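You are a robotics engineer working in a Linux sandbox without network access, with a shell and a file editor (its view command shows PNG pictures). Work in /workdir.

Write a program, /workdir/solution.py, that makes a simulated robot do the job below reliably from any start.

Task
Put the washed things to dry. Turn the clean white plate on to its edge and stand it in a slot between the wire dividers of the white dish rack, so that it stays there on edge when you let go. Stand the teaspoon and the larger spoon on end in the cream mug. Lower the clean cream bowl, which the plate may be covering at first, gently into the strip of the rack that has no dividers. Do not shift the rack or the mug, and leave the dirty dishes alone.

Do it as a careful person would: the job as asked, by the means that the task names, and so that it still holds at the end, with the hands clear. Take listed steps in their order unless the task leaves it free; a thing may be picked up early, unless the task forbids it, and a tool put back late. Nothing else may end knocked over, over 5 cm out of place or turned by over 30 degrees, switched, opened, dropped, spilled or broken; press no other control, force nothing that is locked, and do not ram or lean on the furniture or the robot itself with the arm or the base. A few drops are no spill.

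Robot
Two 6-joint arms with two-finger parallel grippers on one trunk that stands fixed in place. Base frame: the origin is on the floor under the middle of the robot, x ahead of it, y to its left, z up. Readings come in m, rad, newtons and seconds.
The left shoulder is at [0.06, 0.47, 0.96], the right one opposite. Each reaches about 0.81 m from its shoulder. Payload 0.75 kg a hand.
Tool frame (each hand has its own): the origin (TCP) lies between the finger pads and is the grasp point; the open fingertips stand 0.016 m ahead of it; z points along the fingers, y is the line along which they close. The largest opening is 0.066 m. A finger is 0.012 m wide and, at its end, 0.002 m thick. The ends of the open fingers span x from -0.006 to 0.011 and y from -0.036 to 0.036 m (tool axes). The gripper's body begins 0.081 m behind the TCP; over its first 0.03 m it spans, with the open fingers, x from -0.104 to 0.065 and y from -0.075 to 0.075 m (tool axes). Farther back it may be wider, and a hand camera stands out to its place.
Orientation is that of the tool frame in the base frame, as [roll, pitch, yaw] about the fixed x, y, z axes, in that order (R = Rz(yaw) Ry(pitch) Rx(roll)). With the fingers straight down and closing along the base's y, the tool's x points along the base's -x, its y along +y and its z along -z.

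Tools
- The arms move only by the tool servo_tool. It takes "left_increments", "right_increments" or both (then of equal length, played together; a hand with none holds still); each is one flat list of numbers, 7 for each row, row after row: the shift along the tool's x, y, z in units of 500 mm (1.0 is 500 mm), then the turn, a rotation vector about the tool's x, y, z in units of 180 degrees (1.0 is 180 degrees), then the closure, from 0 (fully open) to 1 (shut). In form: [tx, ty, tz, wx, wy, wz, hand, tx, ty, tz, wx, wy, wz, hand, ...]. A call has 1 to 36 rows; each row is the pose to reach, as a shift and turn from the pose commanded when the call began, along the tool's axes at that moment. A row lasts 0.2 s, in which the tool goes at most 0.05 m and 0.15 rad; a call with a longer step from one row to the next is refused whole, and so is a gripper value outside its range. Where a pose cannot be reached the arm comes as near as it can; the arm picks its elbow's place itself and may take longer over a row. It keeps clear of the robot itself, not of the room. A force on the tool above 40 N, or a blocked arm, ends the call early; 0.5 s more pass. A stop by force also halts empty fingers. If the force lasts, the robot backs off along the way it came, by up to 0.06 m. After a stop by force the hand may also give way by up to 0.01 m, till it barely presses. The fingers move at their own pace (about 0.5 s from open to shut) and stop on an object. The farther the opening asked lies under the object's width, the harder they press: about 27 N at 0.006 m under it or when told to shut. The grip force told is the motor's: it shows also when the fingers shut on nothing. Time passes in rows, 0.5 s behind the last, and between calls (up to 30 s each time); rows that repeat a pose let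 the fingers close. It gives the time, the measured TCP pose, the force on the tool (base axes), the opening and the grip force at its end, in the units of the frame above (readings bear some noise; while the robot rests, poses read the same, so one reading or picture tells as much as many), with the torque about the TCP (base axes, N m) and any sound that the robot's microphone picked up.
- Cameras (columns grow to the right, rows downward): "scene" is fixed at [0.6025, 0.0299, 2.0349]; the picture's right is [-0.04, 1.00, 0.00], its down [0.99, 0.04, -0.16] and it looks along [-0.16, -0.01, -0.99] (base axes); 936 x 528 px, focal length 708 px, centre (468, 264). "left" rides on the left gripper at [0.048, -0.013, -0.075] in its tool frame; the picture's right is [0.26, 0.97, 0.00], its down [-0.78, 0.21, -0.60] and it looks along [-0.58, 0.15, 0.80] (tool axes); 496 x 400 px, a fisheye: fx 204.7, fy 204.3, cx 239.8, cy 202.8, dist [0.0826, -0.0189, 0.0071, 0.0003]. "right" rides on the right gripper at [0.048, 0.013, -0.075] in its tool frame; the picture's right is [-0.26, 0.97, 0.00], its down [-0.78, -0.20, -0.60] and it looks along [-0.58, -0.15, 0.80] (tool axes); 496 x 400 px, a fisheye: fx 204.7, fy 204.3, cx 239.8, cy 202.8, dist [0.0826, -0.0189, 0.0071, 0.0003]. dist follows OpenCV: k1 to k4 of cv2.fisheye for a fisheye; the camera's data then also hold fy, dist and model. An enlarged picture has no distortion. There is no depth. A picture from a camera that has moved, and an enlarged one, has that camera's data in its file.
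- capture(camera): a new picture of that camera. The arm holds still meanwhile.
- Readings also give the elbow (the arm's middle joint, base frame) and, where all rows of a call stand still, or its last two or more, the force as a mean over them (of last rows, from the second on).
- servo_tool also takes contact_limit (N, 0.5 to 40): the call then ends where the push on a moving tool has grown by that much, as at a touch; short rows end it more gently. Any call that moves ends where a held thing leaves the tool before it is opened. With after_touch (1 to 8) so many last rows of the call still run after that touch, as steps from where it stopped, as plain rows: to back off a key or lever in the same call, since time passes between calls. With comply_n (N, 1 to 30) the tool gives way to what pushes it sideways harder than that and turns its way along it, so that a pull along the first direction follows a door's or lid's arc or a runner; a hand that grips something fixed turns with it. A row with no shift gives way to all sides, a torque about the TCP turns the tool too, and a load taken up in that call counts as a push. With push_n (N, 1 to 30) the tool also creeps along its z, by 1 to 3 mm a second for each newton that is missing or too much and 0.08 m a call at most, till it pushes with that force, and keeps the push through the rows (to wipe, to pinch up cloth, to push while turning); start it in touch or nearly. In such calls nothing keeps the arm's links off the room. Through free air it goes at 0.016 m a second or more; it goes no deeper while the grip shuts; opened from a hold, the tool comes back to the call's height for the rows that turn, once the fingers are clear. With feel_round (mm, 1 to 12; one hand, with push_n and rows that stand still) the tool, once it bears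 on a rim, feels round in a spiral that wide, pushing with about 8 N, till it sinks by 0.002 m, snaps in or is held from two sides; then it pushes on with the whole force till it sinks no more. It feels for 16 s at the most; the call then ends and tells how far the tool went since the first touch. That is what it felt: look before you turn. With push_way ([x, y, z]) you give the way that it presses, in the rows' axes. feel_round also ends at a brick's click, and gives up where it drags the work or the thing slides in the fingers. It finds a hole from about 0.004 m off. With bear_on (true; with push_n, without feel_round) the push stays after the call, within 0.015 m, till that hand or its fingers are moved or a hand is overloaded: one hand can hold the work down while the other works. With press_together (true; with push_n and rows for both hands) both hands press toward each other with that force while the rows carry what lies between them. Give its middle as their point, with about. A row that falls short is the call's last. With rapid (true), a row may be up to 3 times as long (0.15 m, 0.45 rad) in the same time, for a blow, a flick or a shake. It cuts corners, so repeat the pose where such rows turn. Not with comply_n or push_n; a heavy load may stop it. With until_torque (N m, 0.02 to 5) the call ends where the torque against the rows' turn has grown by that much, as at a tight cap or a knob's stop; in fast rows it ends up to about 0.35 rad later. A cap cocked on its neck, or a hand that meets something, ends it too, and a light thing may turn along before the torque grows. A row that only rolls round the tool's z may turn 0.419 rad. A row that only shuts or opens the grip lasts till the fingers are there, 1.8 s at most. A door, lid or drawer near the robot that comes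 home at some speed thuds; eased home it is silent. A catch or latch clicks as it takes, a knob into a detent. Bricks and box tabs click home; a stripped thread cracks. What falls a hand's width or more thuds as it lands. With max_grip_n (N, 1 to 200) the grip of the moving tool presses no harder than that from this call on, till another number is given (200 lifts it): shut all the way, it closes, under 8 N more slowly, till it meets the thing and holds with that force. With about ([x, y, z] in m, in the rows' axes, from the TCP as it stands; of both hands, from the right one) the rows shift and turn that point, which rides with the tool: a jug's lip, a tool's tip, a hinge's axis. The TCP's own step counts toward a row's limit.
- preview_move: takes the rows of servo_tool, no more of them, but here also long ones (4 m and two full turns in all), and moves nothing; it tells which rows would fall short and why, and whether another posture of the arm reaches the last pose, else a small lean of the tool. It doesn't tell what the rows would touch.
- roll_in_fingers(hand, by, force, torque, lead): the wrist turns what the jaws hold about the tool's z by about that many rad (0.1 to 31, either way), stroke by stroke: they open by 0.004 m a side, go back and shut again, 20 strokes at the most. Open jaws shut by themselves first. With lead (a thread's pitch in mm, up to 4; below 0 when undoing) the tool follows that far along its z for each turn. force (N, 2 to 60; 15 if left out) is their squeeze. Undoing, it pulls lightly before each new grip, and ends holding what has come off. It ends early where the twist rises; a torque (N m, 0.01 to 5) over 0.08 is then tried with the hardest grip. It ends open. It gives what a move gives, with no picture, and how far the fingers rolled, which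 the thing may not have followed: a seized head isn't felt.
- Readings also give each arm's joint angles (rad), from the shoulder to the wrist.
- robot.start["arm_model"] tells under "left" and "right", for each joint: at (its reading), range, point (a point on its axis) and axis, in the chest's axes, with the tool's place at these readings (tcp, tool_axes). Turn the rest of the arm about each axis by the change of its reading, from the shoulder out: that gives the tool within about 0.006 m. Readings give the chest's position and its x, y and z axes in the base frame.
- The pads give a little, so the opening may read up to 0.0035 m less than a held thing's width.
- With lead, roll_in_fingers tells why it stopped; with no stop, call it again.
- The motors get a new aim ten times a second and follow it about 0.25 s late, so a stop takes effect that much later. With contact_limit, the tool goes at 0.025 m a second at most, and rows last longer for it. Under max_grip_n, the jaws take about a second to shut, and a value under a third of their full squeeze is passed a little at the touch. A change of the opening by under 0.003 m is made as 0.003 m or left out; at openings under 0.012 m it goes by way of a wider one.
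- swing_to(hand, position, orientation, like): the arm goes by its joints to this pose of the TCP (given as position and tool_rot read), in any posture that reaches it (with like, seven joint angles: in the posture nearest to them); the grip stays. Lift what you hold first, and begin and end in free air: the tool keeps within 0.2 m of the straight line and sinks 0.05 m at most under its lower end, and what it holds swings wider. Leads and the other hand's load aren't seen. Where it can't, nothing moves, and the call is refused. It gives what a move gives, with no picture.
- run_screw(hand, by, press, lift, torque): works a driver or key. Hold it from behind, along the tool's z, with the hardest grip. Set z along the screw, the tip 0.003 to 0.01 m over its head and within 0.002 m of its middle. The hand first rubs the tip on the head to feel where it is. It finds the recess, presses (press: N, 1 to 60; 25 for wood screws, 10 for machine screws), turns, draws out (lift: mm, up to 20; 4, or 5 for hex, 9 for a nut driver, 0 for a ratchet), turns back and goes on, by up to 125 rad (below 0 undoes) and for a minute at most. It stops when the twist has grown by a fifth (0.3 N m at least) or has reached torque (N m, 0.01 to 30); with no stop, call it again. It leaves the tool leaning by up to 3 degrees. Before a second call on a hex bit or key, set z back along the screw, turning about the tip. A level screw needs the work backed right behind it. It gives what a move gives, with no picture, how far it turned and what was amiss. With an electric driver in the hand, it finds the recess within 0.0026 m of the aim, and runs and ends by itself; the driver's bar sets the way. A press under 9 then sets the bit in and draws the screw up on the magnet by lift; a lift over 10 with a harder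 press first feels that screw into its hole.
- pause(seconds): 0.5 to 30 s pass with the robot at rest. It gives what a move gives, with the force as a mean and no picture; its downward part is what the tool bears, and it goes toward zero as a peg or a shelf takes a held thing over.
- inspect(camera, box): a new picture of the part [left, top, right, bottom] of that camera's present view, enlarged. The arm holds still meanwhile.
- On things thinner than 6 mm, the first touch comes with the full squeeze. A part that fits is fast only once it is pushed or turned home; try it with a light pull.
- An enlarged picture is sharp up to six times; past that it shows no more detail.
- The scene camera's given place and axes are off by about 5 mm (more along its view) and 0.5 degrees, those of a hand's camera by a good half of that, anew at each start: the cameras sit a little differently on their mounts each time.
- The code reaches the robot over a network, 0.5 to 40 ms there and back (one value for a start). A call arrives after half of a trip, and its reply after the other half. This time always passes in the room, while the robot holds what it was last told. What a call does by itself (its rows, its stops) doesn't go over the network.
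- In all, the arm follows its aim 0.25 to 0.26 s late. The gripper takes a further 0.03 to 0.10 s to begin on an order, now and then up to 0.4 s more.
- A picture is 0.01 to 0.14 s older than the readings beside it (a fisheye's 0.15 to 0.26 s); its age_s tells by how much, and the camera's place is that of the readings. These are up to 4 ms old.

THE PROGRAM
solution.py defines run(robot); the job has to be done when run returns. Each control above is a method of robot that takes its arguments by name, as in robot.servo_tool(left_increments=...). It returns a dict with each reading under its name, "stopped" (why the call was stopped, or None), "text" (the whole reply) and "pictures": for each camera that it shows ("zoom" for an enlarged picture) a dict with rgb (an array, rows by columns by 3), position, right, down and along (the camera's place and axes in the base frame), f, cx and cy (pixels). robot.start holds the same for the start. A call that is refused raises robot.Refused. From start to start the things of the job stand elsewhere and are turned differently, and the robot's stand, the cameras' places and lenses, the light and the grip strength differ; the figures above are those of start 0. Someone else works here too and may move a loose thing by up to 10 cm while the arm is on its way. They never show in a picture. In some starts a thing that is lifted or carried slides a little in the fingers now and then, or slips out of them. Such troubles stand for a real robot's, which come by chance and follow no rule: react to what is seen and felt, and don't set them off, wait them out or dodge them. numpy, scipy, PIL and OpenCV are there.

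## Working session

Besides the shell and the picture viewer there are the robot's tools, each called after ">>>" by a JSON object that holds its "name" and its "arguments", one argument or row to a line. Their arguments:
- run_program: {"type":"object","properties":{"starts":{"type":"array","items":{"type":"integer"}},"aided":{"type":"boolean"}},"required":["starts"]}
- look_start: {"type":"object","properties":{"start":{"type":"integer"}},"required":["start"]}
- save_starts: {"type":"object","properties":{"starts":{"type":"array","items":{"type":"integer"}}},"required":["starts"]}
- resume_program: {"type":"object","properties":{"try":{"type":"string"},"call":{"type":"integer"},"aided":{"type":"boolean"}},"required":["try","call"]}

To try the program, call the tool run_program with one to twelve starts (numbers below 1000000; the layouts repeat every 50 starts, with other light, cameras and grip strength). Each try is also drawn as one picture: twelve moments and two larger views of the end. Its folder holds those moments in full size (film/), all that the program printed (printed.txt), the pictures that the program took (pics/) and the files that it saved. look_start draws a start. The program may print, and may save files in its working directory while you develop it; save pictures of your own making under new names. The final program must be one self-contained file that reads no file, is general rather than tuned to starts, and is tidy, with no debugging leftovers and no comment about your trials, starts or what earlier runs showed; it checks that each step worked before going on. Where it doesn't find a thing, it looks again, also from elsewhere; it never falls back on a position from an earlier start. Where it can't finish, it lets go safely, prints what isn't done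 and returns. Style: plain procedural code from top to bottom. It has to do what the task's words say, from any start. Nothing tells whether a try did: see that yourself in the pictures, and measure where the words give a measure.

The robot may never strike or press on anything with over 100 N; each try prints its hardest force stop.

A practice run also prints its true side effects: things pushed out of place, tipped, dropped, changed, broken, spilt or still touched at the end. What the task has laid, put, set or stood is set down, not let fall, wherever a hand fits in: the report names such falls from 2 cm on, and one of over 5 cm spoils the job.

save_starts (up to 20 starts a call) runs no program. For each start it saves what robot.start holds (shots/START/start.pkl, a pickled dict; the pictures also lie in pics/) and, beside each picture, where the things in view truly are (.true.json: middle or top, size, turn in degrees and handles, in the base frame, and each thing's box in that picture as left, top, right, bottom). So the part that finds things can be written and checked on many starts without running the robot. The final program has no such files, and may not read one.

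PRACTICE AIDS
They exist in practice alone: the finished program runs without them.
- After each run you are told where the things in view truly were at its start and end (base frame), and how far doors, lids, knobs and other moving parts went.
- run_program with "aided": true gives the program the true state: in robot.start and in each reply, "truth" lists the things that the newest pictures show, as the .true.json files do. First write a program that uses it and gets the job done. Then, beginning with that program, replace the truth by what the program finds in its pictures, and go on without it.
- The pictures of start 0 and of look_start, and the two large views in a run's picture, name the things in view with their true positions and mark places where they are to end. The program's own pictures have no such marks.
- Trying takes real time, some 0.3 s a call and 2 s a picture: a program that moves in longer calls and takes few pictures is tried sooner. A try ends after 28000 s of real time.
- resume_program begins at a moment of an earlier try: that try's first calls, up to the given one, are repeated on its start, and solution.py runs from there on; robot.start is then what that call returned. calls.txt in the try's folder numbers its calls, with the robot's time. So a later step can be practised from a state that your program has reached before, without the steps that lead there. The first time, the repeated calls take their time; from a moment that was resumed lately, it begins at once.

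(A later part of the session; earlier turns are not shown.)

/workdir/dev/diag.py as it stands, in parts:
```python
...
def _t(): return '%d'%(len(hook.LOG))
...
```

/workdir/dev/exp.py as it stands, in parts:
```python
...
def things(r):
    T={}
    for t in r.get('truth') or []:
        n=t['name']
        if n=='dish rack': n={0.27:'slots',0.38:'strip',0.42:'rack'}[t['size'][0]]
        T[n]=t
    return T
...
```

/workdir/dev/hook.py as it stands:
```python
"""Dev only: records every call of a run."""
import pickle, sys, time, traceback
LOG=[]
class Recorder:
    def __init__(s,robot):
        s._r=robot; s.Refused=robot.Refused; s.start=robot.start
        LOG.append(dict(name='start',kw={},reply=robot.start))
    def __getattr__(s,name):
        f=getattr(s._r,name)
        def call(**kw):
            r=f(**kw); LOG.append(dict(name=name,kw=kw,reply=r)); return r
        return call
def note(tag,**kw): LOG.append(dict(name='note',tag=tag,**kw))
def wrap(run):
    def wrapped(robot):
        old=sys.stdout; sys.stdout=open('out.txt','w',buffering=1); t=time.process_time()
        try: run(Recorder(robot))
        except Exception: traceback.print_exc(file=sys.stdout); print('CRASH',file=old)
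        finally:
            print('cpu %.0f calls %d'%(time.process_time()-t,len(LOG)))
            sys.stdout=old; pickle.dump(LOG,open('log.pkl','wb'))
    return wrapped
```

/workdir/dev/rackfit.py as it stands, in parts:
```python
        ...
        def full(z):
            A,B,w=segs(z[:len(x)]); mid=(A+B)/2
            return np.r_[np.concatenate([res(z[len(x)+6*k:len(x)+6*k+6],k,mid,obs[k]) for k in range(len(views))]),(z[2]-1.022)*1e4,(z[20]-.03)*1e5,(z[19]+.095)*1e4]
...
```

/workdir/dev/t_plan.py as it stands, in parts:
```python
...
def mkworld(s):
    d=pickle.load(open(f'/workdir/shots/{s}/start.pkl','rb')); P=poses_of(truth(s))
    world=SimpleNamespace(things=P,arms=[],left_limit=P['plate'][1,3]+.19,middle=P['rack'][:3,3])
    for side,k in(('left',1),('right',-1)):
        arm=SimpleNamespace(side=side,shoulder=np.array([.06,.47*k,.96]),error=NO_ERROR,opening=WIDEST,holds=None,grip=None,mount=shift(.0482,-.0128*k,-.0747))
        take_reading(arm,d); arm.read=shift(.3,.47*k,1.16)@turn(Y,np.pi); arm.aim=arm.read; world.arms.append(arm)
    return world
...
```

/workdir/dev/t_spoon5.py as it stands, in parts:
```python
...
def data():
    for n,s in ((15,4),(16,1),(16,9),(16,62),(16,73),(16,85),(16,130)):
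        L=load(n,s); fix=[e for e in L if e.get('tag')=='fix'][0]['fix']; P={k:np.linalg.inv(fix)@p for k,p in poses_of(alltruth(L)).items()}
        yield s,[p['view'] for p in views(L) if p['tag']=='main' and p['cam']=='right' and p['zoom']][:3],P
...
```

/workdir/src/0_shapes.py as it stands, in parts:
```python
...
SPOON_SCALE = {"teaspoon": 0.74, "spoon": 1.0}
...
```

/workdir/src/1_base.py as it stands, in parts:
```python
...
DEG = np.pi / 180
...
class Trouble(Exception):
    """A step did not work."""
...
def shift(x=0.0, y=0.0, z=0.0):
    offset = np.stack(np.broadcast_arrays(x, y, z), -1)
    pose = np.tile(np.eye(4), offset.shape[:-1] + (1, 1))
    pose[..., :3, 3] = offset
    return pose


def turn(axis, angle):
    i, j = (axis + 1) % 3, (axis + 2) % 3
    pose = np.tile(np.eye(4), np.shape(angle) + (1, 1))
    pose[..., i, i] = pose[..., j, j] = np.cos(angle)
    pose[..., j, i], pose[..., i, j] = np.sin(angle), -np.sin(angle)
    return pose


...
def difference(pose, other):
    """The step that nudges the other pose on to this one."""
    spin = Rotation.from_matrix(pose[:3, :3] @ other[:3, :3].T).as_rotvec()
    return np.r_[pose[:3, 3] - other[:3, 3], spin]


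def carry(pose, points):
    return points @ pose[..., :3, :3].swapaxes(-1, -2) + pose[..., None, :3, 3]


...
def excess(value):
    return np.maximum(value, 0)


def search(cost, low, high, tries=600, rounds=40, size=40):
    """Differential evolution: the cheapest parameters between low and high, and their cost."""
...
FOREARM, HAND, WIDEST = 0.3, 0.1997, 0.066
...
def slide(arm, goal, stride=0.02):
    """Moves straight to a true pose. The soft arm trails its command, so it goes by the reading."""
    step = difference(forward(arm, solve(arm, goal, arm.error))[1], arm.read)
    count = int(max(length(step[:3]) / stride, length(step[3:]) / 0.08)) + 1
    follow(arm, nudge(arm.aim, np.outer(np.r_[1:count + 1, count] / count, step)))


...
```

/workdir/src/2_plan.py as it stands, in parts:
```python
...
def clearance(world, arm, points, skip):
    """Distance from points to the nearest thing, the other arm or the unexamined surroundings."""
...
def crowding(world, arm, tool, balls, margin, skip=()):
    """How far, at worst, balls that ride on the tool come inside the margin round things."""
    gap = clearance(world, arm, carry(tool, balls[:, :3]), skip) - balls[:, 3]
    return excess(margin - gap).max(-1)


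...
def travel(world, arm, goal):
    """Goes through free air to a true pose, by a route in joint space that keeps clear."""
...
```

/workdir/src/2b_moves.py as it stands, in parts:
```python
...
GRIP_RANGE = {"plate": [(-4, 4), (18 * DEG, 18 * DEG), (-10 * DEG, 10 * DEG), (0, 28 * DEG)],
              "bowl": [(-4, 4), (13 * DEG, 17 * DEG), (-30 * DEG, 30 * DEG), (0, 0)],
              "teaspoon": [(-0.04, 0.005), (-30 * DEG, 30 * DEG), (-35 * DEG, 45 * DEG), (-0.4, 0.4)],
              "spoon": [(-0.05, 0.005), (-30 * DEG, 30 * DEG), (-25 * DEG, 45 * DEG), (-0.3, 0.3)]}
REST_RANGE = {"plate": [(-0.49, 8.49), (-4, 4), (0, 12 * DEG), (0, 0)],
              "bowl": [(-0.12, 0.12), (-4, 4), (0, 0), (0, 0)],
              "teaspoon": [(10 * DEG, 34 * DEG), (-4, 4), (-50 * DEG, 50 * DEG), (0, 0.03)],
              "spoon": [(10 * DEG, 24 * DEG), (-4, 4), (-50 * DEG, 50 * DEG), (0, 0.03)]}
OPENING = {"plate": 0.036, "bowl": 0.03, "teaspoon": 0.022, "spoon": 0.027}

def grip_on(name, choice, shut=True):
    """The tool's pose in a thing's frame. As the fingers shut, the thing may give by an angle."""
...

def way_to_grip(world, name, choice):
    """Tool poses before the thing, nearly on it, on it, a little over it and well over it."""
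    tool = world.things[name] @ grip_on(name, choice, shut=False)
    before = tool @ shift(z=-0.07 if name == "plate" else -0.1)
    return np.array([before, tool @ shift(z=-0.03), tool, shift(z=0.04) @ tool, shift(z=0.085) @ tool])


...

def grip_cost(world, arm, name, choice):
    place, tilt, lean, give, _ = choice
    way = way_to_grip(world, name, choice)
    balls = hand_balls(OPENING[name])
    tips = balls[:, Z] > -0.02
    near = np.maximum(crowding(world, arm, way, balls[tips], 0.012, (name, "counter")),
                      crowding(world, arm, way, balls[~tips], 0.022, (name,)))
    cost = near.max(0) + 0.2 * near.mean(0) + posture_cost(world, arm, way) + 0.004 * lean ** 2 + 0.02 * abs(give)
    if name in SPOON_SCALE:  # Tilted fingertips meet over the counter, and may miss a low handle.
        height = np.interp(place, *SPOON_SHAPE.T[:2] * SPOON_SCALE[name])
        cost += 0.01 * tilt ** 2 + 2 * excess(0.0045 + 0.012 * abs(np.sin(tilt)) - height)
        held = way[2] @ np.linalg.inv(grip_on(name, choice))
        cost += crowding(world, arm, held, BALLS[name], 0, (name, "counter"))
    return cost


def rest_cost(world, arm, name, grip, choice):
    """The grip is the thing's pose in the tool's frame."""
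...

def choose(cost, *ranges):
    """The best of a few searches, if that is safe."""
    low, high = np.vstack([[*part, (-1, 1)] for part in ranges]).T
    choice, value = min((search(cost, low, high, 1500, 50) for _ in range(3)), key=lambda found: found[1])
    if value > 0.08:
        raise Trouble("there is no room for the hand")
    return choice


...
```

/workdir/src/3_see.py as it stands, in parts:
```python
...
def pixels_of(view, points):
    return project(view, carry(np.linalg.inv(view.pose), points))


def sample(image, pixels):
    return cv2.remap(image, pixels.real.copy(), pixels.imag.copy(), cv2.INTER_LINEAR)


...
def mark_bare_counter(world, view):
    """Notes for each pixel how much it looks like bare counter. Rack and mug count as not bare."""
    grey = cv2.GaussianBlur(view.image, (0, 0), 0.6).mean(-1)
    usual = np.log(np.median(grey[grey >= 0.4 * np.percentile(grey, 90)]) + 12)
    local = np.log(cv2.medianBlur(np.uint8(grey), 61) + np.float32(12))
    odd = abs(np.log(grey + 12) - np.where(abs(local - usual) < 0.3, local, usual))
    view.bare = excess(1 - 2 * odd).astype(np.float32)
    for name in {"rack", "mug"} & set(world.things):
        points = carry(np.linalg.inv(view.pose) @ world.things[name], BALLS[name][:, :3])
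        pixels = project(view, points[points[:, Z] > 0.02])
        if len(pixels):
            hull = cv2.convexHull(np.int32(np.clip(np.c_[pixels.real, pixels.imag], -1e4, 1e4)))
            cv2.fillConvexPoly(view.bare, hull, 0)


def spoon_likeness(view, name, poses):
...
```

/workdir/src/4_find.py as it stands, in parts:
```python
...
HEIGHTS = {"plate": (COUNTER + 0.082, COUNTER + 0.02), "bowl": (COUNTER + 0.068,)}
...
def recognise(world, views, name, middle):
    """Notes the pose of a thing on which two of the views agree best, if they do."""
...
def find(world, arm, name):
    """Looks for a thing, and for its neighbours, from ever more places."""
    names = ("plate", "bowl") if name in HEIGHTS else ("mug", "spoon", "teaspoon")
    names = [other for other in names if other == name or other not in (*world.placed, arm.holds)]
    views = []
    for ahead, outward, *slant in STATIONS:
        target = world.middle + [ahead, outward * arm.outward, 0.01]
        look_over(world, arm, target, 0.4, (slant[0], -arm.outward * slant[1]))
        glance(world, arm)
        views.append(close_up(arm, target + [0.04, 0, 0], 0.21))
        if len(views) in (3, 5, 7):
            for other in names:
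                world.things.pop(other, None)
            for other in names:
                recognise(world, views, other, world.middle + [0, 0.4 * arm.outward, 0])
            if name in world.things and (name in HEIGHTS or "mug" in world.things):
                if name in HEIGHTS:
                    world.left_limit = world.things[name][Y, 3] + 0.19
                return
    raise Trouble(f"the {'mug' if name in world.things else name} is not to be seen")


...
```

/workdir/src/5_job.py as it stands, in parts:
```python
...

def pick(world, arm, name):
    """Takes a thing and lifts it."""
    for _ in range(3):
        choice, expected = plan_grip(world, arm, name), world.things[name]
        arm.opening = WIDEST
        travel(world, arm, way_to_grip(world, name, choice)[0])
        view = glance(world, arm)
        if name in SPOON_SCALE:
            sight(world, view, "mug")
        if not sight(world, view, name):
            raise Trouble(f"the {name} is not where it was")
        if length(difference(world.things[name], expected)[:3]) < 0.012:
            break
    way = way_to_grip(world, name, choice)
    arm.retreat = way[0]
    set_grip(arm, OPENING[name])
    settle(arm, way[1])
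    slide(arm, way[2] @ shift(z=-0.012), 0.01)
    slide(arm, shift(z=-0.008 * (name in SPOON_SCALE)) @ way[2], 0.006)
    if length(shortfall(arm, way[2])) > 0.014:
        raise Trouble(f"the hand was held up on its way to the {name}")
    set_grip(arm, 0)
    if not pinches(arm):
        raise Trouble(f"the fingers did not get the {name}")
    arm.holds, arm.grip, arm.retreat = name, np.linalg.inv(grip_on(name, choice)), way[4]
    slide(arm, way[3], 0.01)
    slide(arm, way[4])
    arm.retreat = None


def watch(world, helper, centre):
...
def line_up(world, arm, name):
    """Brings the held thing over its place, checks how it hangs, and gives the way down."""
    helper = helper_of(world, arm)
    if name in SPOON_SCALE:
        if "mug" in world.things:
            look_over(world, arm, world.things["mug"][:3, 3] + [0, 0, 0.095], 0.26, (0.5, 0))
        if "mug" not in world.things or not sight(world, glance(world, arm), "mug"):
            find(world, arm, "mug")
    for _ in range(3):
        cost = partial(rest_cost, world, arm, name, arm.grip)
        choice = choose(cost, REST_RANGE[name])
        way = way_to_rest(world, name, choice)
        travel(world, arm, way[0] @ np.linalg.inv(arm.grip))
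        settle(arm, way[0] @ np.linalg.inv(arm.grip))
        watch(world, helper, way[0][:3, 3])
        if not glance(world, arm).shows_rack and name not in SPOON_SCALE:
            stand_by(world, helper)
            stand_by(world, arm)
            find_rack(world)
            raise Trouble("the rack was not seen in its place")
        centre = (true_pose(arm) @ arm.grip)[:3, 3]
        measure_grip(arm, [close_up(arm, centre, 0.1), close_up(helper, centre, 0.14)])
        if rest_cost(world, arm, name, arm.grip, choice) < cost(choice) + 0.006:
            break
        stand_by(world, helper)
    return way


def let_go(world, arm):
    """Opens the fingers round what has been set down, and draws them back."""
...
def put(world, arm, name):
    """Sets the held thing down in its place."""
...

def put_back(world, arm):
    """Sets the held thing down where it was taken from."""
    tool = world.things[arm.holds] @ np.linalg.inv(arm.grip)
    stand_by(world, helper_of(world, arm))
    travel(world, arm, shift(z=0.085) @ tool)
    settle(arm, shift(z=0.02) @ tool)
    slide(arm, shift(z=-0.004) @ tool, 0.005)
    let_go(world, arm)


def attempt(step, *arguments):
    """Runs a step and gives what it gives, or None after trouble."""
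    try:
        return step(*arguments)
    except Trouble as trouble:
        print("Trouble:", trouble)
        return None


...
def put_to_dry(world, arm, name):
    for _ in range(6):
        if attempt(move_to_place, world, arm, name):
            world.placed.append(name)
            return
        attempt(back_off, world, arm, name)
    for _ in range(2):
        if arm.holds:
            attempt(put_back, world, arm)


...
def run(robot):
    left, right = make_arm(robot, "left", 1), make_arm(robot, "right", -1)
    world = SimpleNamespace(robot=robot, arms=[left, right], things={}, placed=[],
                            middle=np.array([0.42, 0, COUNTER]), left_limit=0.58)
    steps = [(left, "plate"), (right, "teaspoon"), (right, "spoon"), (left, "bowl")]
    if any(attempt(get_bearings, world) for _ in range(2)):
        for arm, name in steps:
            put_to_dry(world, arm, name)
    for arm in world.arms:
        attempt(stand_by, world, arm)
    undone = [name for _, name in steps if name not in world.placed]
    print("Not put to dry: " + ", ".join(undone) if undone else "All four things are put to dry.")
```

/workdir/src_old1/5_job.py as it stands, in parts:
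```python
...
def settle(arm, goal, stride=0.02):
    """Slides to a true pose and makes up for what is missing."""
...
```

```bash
_wrap('find_rack',lambda r,b,w:print(_t(),'rack %.2f'%SC[0],w.things['rack'][:3,3].round(3),(w.things['rack'][2,:2]/DEG).round(1)),lambda w:W.append(w))
def _g(r,b,w,arm,*a):
    b['hand0']=b['hand']; b['hand']=true_pose(arm); d=difference(b['hand'],b['hand0']); b['score']=SC[0]
    print(_t(),'  glance',arm.side[0],b['tag'].split('<')[0],'%.2f'%SC[0],*(['%.0fmm %.1fdeg'%(length(d[:3])*1000,length(d[3:])/DEG)] if r.shows_rack else []))
_wrap('glance',_g,lambda w,arm,*a:_pic(arm))
_wrap('close_up',None,lambda arm,*a:_pic(arm))
_refine=refine; RF=[]
def refine(v,n,g,r):
    o=_refine(v,n,g,r); RF.append(o); return o
def _rec(r,b,w,views,name,mid):
    P=w.things.get(name); near=lambda p:P is not None and length(difference(p,P)[:2])<.02 and (name not in SPOON_SCALE or abs(difference(p,P)[5])<.3)
    print(_t(),' recognise',name,len(views),'best %.2f other %.2f'%(max([s for p,s in RF if near(p)]+[0]),max([s for p,s in RF if not near(p)]+[0])),*([P[:3,3].round(3),'tilt %.0f'%(np.arccos(min(1,P[2,2]))/DEG),_err(name,P)] if P is not None else ['NONE']))
_wrap('recognise',_rec,lambda *a:RF.clear())
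_wrap('sight',lambda r,b,w,v,n:print(_t(),' sight',n,'%.2f'%RF[-1][1],r,(difference(w.things[n],b)[:3]*1000).round(),'%.0fdeg'%(length(difference(w.things[n],b)[3:])/DEG),_err(n,w.things[n])),lambda w,v,n:w.things[n])
_wrap('choose',lambda r,b,cost,*rg:print(_t(),'choose %.3f'%cost(r),r.round(2)))
def _m(r,b,arm,v):
    d=difference(arm.grip@np.linalg.inv(b),np.eye(4)); print(_t(),' grip',arm.holds,'%.2f'%SC[0],(d[:3]*1000).round(),(d[3:]/DEG).round(),_err(arm.holds,true_pose(arm)@arm.grip))
_wrap('measure_grip',_m,lambda arm,v:arm.grip)
_wrap('shortfall',lambda r,b,*a:print(_t(),' short',_chain(1),(r*1000).round(),'w',a[0].width))
def _p(r,b,w,arm,n):
    t=_truth(n) or {}; print(_t(),'IN PLACE' if r else 'NOT IN PLACE',n,'%.2f'%SC[0],_err(n,w.things[n]),'true',t.get('centre'),t.get('tilt'))
_wrap('is_in_place',_p)
_take=take_reading
def take_reading(arm,reply):
    _take(arm,reply)
    if arm.holds and hook.LOG[-1]['name']=='servo_tool': hook.LOG[-1]['held']=(arm.holds,true_pose(arm),arm.grip,_chain(3))
_main=run
def _run(robot):
    try: _main(robot)
    finally: hook.note('fix',fix=_fix())
run=hook.wrap(_run)
E
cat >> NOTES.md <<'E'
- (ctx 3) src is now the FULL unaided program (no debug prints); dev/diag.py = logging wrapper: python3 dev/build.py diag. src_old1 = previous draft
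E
python3 dev/build.py diag && python3 -c "
import sys; sys.path.insert(0,'dev'); import build; build.module()"
python3 - <<'E'
s=open('/workdir/dev/t_plan.py').read()
s=s.replace("far_limit=.8)","middle=P['rack'][:3,3])").replace("c,v=plan_grip(w,arm,name)","""cost=lambda c:grip_cost(w,arm,name,c[:5])+rest_cost(w,arm,name,np.linalg.inv(grip_on(name,c[:5])),c[5:]); c=choose(cost,GRIP_RANGE[name],REST_RANGE[name]); v=cost(c)""")
s=s.replace("""'| R %.2f %4.0f %4.0f %+.0f'%(c[5],c[6]/DEG,c[7]/DEG,np.sign(c[8]))""","""'| R %.2f %4.0f %3.0f %2.0f %+.0f'%(c[5],c[6]/DEG,c[7]/DEG,c[8]*1000,np.sign(c[9]))""")
s=s.replace("'gap %.0f post %.3f'%(gaps(w,arm,name,Tl,(name,)),posture_cost(w,arm,Tl)),'z',Tl[-1,:3,2].round(2),'y %.2f'%R[-1,1,3],'%.1fs'%(time.time()-t))","'gap %.0f bend %.2f'%(gaps(w,arm,name,Tl,(name,)),solve(arm,Tl)[:,2].min()))")
s=s.replace("'gap %.0f post %.3f'%(gaps(w,arm,name,W,(name,'counter')),posture_cost(w,arm,W))","'gap %.0f'%(gaps(w,arm,name,W,(name,'counter')))")
open('/workdir/dev/t_plan.py','w').write(s)
E
(python3 dev/t_plan.py "[1,9,30,39,17,25,4,0,2]" teaspoon spoon > /tmp/o1 &  python3 dev/t_plan.py "[1,6,25,35,12,23,30,9]" plate bowl > /tmp/o2; wait); cat /tmp/o1 /tmp/o2
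```

```text
1 tea 0.014 G -0.036   0  -9   0 +1 gap 6 | R 0.31   44  -0 10 +1 gap 15 bend 2.09
1 spo 0.002 G -0.050   1  -3   0 -1 gap 23 | R 0.37  -51 -37  0 -1 gap 27 bend 1.90
9 tea 0.032 G -0.033  -1 -14  13 -1 gap 3 | R 0.46   24   1 10 -1 gap 18 bend 1.67
9 spo 0.001 G -0.041  -0   1   0 +1 gap 23 | R 0.20    2 -34  0 -1 gap 20 bend 1.51
30 tea 0.035 G 0.004 -13 -29  -1 +1 gap 21 | R 0.57   55  21  3 -1 gap -11 bend 1.93
30 spo 0.001 G -0.035   5  -3  -0 +1 gap 27 | R 0.18   63  -5  0 +1 gap 20 bend 1.58
39 tea 0.024 G -0.031  -8 -14  -2 -1 gap 7 | R 0.44   62   7 10 +1 gap 18 bend 1.58
39 spo 0.001 G -0.039   0   1  -0 +1 gap 22 | R 0.20  115  48  0 +1 gap 21 bend 1.58
17 tea 0.015 G -0.036   0 -10   0 +1 gap 6 | R 0.30   46  -0 10 -1 gap 15 bend 2.09
17 spo 0.002 G -0.031   2   7  -0 -1 gap 28 | R 0.40  170  50  0 -1 gap 21 bend 1.28
25 tea 0.015 G -0.034   0  -8   0 +1 gap 5 | R 0.35   40  -0 10 +1 gap 15 bend 2.07
25 spo 0.002 G -0.032   2   8  -0 -1 gap 26 | R 0.42  166  48  0 -1 gap 19 bend 1.30
4 tea 0.002 G -0.031   0   9   0 -1 gap 27 | R 0.18   79  -0  1 +1 gap 18 bend 1.53
4 spo 0.002 G -0.047   3  -9   0 -1 gap 24 | R 0.42 -199  47  2 -1 gap 18 bend 1.25
0 tea 0.018 G -0.033 -25  -4  -0 +1 gap 20 | R 0.31   44  25 10 +1 gap 18 bend 1.56
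0 spo 0.002 G -0.024  -0  -1  -0 -1 gap 57 | R 0.36  -86 -50  0 +1 gap 20 bend 1.55
2 tea 0.002 G -0.031  -0   9   0 -1 gap 45 | R 0.18   90   0  1 +1 gap 18 bend 1.52
2 spo 0.002 G -0.047  -2   0   0 -1 gap 23 | R 0.42    4 -50  0 -1 gap 18 bend 1.70
1 pla 0.009 G 0.446  18  10   0 +1 gap 14 | R 4.17   46  12  0 +1 gap 99 bend 0.83
1 bow 0.001 G 0.916  17   1   0 -1 gap 23 | R -0.11  118   0  0 +1 gap 18 bend 1.00
6 pla 0.010 G 0.206  18  10   0 -1 gap 13 | R 4.28   60  12  0 +1 gap 95 bend 0.66
6 bow 0.001 G 0.622  17   1   0 -1 gap 24 | R -0.10 -227   0  0 +1 gap 18 bend 0.93
25 pla 0.007 G 0.384  18  10   0 +1 gap 14 | R 4.71   49  10  0 +1 gap 99 bend 0.72
25 bow 0.001 G 0.765  13   2   0 -1 gap 22 | R -0.10  127   0  0 -1 gap 20 bend 1.00
35 pla 0.013 G 0.315  18  10   0 +1 gap 14 | R 3.72   52  12  0 +1 gap 98 bend 0.66
35 bow 0.001 G 0.292  13   4   0 -1 gap 24 | R -0.10  154   0  0 +1 gap 18 bend 1.00
12 pla 0.012 G 0.218  18  10   0 -1 gap 13 | R 7.67   59   3  0 -1 gap 67 bend 0.75
12 bow 0.003 G -0.082  14 -17   0 -1 gap 27 | R -0.02  -85   0  0 -1 gap 18 bend 0.60
23 pla 0.003 G 0.027  18  -2   0 -1 gap 14 | R 7.33   70   6  0 -1 gap 81 bend 0.99
23 bow 0.001 G -0.185  14   1   0 +1 gap 41 | R -0.06  -68   0  0 +1 gap 18 bend 1.04
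30 pla 0.012 G 0.215  18  10   0 -1 gap 13 | R 8.40   59   3  0 -1 gap 67 bend 0.73
30 bow 0.003 G -0.082  14 -17   0 -1 gap 27 | R -0.01  -86   0  0 +1 gap 18 bend 0.61
9 pla 0.009 G 0.219  18  10   0 -1 gap 13 | R 8.15   59   3  0 -1 gap 67 bend 0.67
9 bow 0.003 G 0.009  14 -16   0 -1 gap 22 | R -0.02  -90   0  0 +1 gap 18 bend 0.71
```

```bash
cd /workdir && cat > dev/ed.py <<'E'
def sub(path,old,new):
    path='/workdir/'+path; s=open(path).read(); assert s.count(old)==1,(path,old[:60],s.count(old)); open(path,'w').write(s.replace(old,new))
def cut(path,a,b,new):
    path='/workdir/'+path; s=open(path).read(); i=s.index(a); j=s.index(b,i) if b else len(s); open(path,'w').write(s[:i]+new+s[j:])
E
PYTHONPATH=dev python3 - <<'E'
from ed import *
p='src/2_plan.py'
sub(p,'''    gap = clearance(world, arm, carry(tool, balls[:, :3]), skip) - balls[:, 3]
    return excess(margin - gap).max(-1)''','''    gap = (clearance(world, arm, carry(tool, balls[:, :3]), skip) - balls[:, 3]).min(-1)
    return excess(margin - gap) + 3 * excess(margin / 3 - gap)''')
sub(p,"come inside the margin round things.","come inside the margin round things. Near misses count more.")
sub(p,'"""How far, at worst, balls that ride on the tool come inside','"""How far balls that ride on the tool come inside')
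p='src/2b_moves.py'
sub(p,'''def way_to_grip(world, name, choice):
    """Tool poses before the thing, nearly on it, on it, a little over it and well over it."""
    tool = world.things[name] @ grip_on''','''def way_to_grip(name, pose, choice):
    """Tool poses before the thing, nearly on it, on it, a little over it and well over it."""
    tool = pose @ grip_on''')
sub(p,'''def grip_cost(world, arm, name, choice):
    place, tilt, lean, give, _ = choice
    way = way_to_grip(world, name, choice)''','''def grip_cost(world, arm, name, pose, choice):
    place, tilt, lean, give, _ = choice
    way = way_to_grip(name, pose, choice)''')
sub(p,'''"teaspoon": [(-0.04, 0.005)''','''"teaspoon": [(-0.04, 0.012)''')
sub(p,'''"spoon": [(-0.05, 0.005)''','''"spoon": [(-0.05, 0.018)''')
sub(p,'''OPENING = {''','''EASY_SPOON_GRIP = (-0.033, 0, 8 * DEG, 0, -1)
OPENING = {''')
cut(p,"def choose",None,'''def spot_cost(world, spot):
    """A spoon is laid only on bare counter, no farther out than the rack and the mug stand."""
    patch = carry(spot, np.array([(x, y, 0) for x in np.linspace(-0.09, 0.09, 7) for y in (-0.02, 0.02)]))
    bare = np.median([sample(view.roomy, pixels_of(view, patch.reshape(-1, 14, 3))) for view in world.survey], 0)
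    beyond = excess(world.middle[X] - 0.13 - patch[..., X]) + excess(patch[..., X] - world.things["mug"][X, 3] - 0.03)
    return 0.2 * excess(0.5 - bare).max(-1).reshape(spot.shape[:-2]) + beyond.max(-1)


def choose(cost, *ranges):
    """The best of a few searches, and its cost."""
    low, high = np.vstack([[*part, (-1, 1)] for part in ranges]).T
    return min((search(cost, low, high, 1500, 60) for _ in range(4)), key=lambda found: found[1])


def plan_grip(world, arm, name, may_detour):
    """A grip from which a thing can be put in its place. A spoon that lies too cramped for that
    gets some other grip, and a roomier spot to be laid on first."""
    pose = world.things[name]

    def direct_cost(choice):
        grip = np.linalg.inv(grip_on(name, choice[:5]))
        return grip_cost(world, arm, name, pose, choice[:5]) + rest_cost(world, arm, name, grip, choice[5:])

    def spot_for(choice):
        return shift(choice[5], choice[6]) @ pose @ turn(Z, choice[7])

    def detour_cost(choice):
        spot = spot_for(choice)
        grips = ((pose, choice[:5]), (spot, choice[:5]), (spot, EASY_SPOON_GRIP))
        return 0.003 + spot_cost(world, spot) + sum(grip_cost(world, arm, name, *grip) for grip in grips)

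    (choice, cost), spot = choose(direct_cost, GRIP_RANGE[name], REST_RANGE[name]), None
    if may_detour and name in SPOON_SCALE and cost > 0.007:
        detour, price = choose(detour_cost, GRIP_RANGE[name], [(-0.2, 0.2), (-0.25, 0.25), (-2, 2)])
        if price < cost:
            choice, cost, spot = detour, price, spot_for(detour)
    if cost > 0.1:
        raise Trouble(f"there is no room to take the {name}")
    return choice[:5], spot
''')
sub('src/3_see.py','''            cv2.fillConvexPoly(view.bare, hull, 0)
''','''            cv2.fillConvexPoly(view.bare, hull, 0)
    view.roomy = cv2.blur(view.bare, (15, 15))
''')
p='src/4_find.py'
sub(p,'''    views = []
    for ahead''','''    views = world.survey = []
    for ahead''')
sub(p,'''            if name in world.things and (name in HEIGHTS''','''            if name in world.things and (name in HEIGHTS''')
p='src/5_job.py'
sub(p,'''def pick(world, arm, name):
    """Takes a thing and lifts it."""
    for _ in range(3):
        choice, expected = plan_grip(world, arm, name), world.things[name]
        arm.opening = WIDEST
        travel(world, arm, way_to_grip(world, name, choice)[0])''','''def pick(world, arm, name, may_detour):
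    """Takes a thing and lifts it. Gives the spot on which it has to be laid first, if any."""
    for _ in range(3):
        (choice, spot), expected = plan_grip(world, arm, name, may_detour), world.things[name]
        arm.opening = WIDEST
        travel(world, arm, way_to_grip(name, expected, choice)[0])''')
sub(p,"    way = way_to_grip(world, name, choice)\n","    way = way_to_grip(name, world.things[name], choice)\n")
sub(p,'''    slide(arm, way[4])
    arm.retreat = None
''','''    slide(arm, way[4])
    arm.retreat = None
    return spot
''')
sub(p,'''        cost = partial(rest_cost, world, arm, name, arm.grip)
        choice = choose(cost, REST_RANGE[name])
''','''        choice, cost = choose(partial(rest_cost, world, arm, name, arm.grip), REST_RANGE[name])
        if cost > 0.1:
            raise Trouble(f"there is no room to put the {name} in")
''')
sub(p,"< cost(choice) + 0.006:","< cost + 0.006:")
cut(p,"def put_back","def attempt",'''def set_down(world, arm, spot):
    """Lays the held thing on a spot of the counter, or back where it was taken from."""
    tool = spot @ np.linalg.inv(arm.grip)
    travel(world, arm, shift(z=0.07) @ tool)
    arm.retreat = shift(z=0.07) @ tool
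    settle(arm, shift(z=0.02) @ tool)
    slide(arm, shift(z=-0.004) @ tool, 0.005)
    let_go(world, arm)


''')
sub(p,'''        pick(world, arm, name)
    put(''','''        spot = pick(world, arm, name, True)
        if spot is not None:
            set_down(world, arm, spot)
            pick(world, arm, name, False)
    put(''')
sub(p,"attempt(put_back, world, arm)","attempt(set_down, world, arm, world.things[name])")
sub(p,"things={}, placed=[],","things={}, placed=[], survey=[],")
sub('dev/diag.py',"print(_t(),'choose %.3f'%cost(r),r.round(2))","print(_t(),'choose %.3f'%r[1],r[0].round(2))")
E
python3 dev/build.py diag; cat > /tmp/a.py <<'E'
import sys; sys.path.insert(0,'/workdir/dev')
from t_spoon5 import *
from t_plan import mkworld
_c=S.choose
def ch(*a):
    t=time.time(); r=_c(*a); print('   %.3f'%r[1],r[0].round(2),'%.0fs'%(time.time()-t)); return r
S.choose=ch
for s,V,P in data():
    w=mkworld(s%50); w.things={'rack':P['rack']}; w.survey=V; t=time.time()
    for n in('mug','spoon','teaspoon'):
        recognise(w,V,n,w.middle+[0,-.4,0]); d=difference(w.things[n],P[n]) if n in w.things else np.full(6,np.nan); print(s,n,(d[:3]*1000).round(),(d[5]/DEG).round(),end=' | ')
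    print('%.0fs'%(time.time()-t))
    if s in(1,9,130):
        c,spot=plan_grip(w,w.arms[1],'teaspoon',True); print(None if spot is None else (spot[:2,3],w.things['spoon'][:2,3]))
E
python3 /tmp/a.py
```

```text
4 mug [-4.  3.  3.] 1.0 | 4 spoon [5. 2. 0.] -0.0 | 4 teaspoon [-3.  2.  0.] -1.0 | 3s
1 mug [-1. -2.  2.] 3.0 | 1 spoon [ 5. -0.  0.] 0.0 | 1 teaspoon [ 3. -0.  0.] 0.0 | 3s
   0.017 [-0.03 -0.   -0.16  0.    0.56  0.38  0.86  0.    0.01 -0.28] 3s
   0.014 [-0.03  0.01 -0.13 -0.    0.    0.01 -0.16 -1.07 -0.23] 6s
(array([ 0.3748, -0.4846]), array([ 0.3095, -0.3492]))
9 mug [-1.  2.  2.] 1.0 | 9 spoon [3. 5. 0.] -1.0 | 9 teaspoon [-0.  2.  0.] 3.0 | 3s
   0.050 [-0.03 -0.05 -0.26  0.2  -0.52  0.47 -0.62  0.04  0.01 -1.  ] 3s
   0.016 [ 0.01  0.36 -0.58 -0.   -0.18 -0.13 -0.18  1.62  0.87] 6s
(array([ 0.4513, -0.4682]), array([ 0.417, -0.346]))
62 mug [-9.  6. -1.] 0.0 | 62 spoon [-6.  8.  0.] 1.0 | 62 teaspoon [-5.  9.  0.] -0.0 | 3s
73 mug [-5.  1.  4.] 1.0 | 73 spoon [-2.  2.  0.] 2.0 | 73 teaspoon [-2.  4.  0.] -1.0 | 3s
85 mug [-4.  1.  3.] 3.0 | 85 spoon [7. 4. 0.] -1.0 | 85 teaspoon [-3.  1.  0.] -0.0 | 3s
130 mug [-12.   4.   3.] -1.0 | 130 spoon [-3.  1.  0.] 1.0 | 130 teaspoon [-6.  2.  0.] 0.0 | 3s
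   0.050 [-0.03 -0.36 -0.35 -0.4   0.23  0.56  1.05  0.36  0.01 -0.83] 4s
   0.009 [ 0.01 -0.23 -0.52 -0.   -0.03 -0.07 -0.2   1.78 -0.36] 6s
(array([ 0.3849, -0.5263]), array([ 0.3581, -0.402 ]))
```

```bash
cd /workdir && wc -l src/* dev/diag.py && ls runs | tail -20
```

```text
   89 src/0_shapes.py
  190 src/1_base.py
  142 src/2_plan.py
  134 src/2b_moves.py
  146 src/3_see.py
  170 src/4_find.py
  233 src/5_job.py
   71 dev/diag.py
 1175 total
010_start0
011_start11
011_start4
012_start1
012_start16
012_start25
012_start30
012_start37
012_start9
013_start4
014_start14
014_start22
014_start4
015_start4
016_start1
016_start130
016_start62
016_start73
016_start85
016_start9
```

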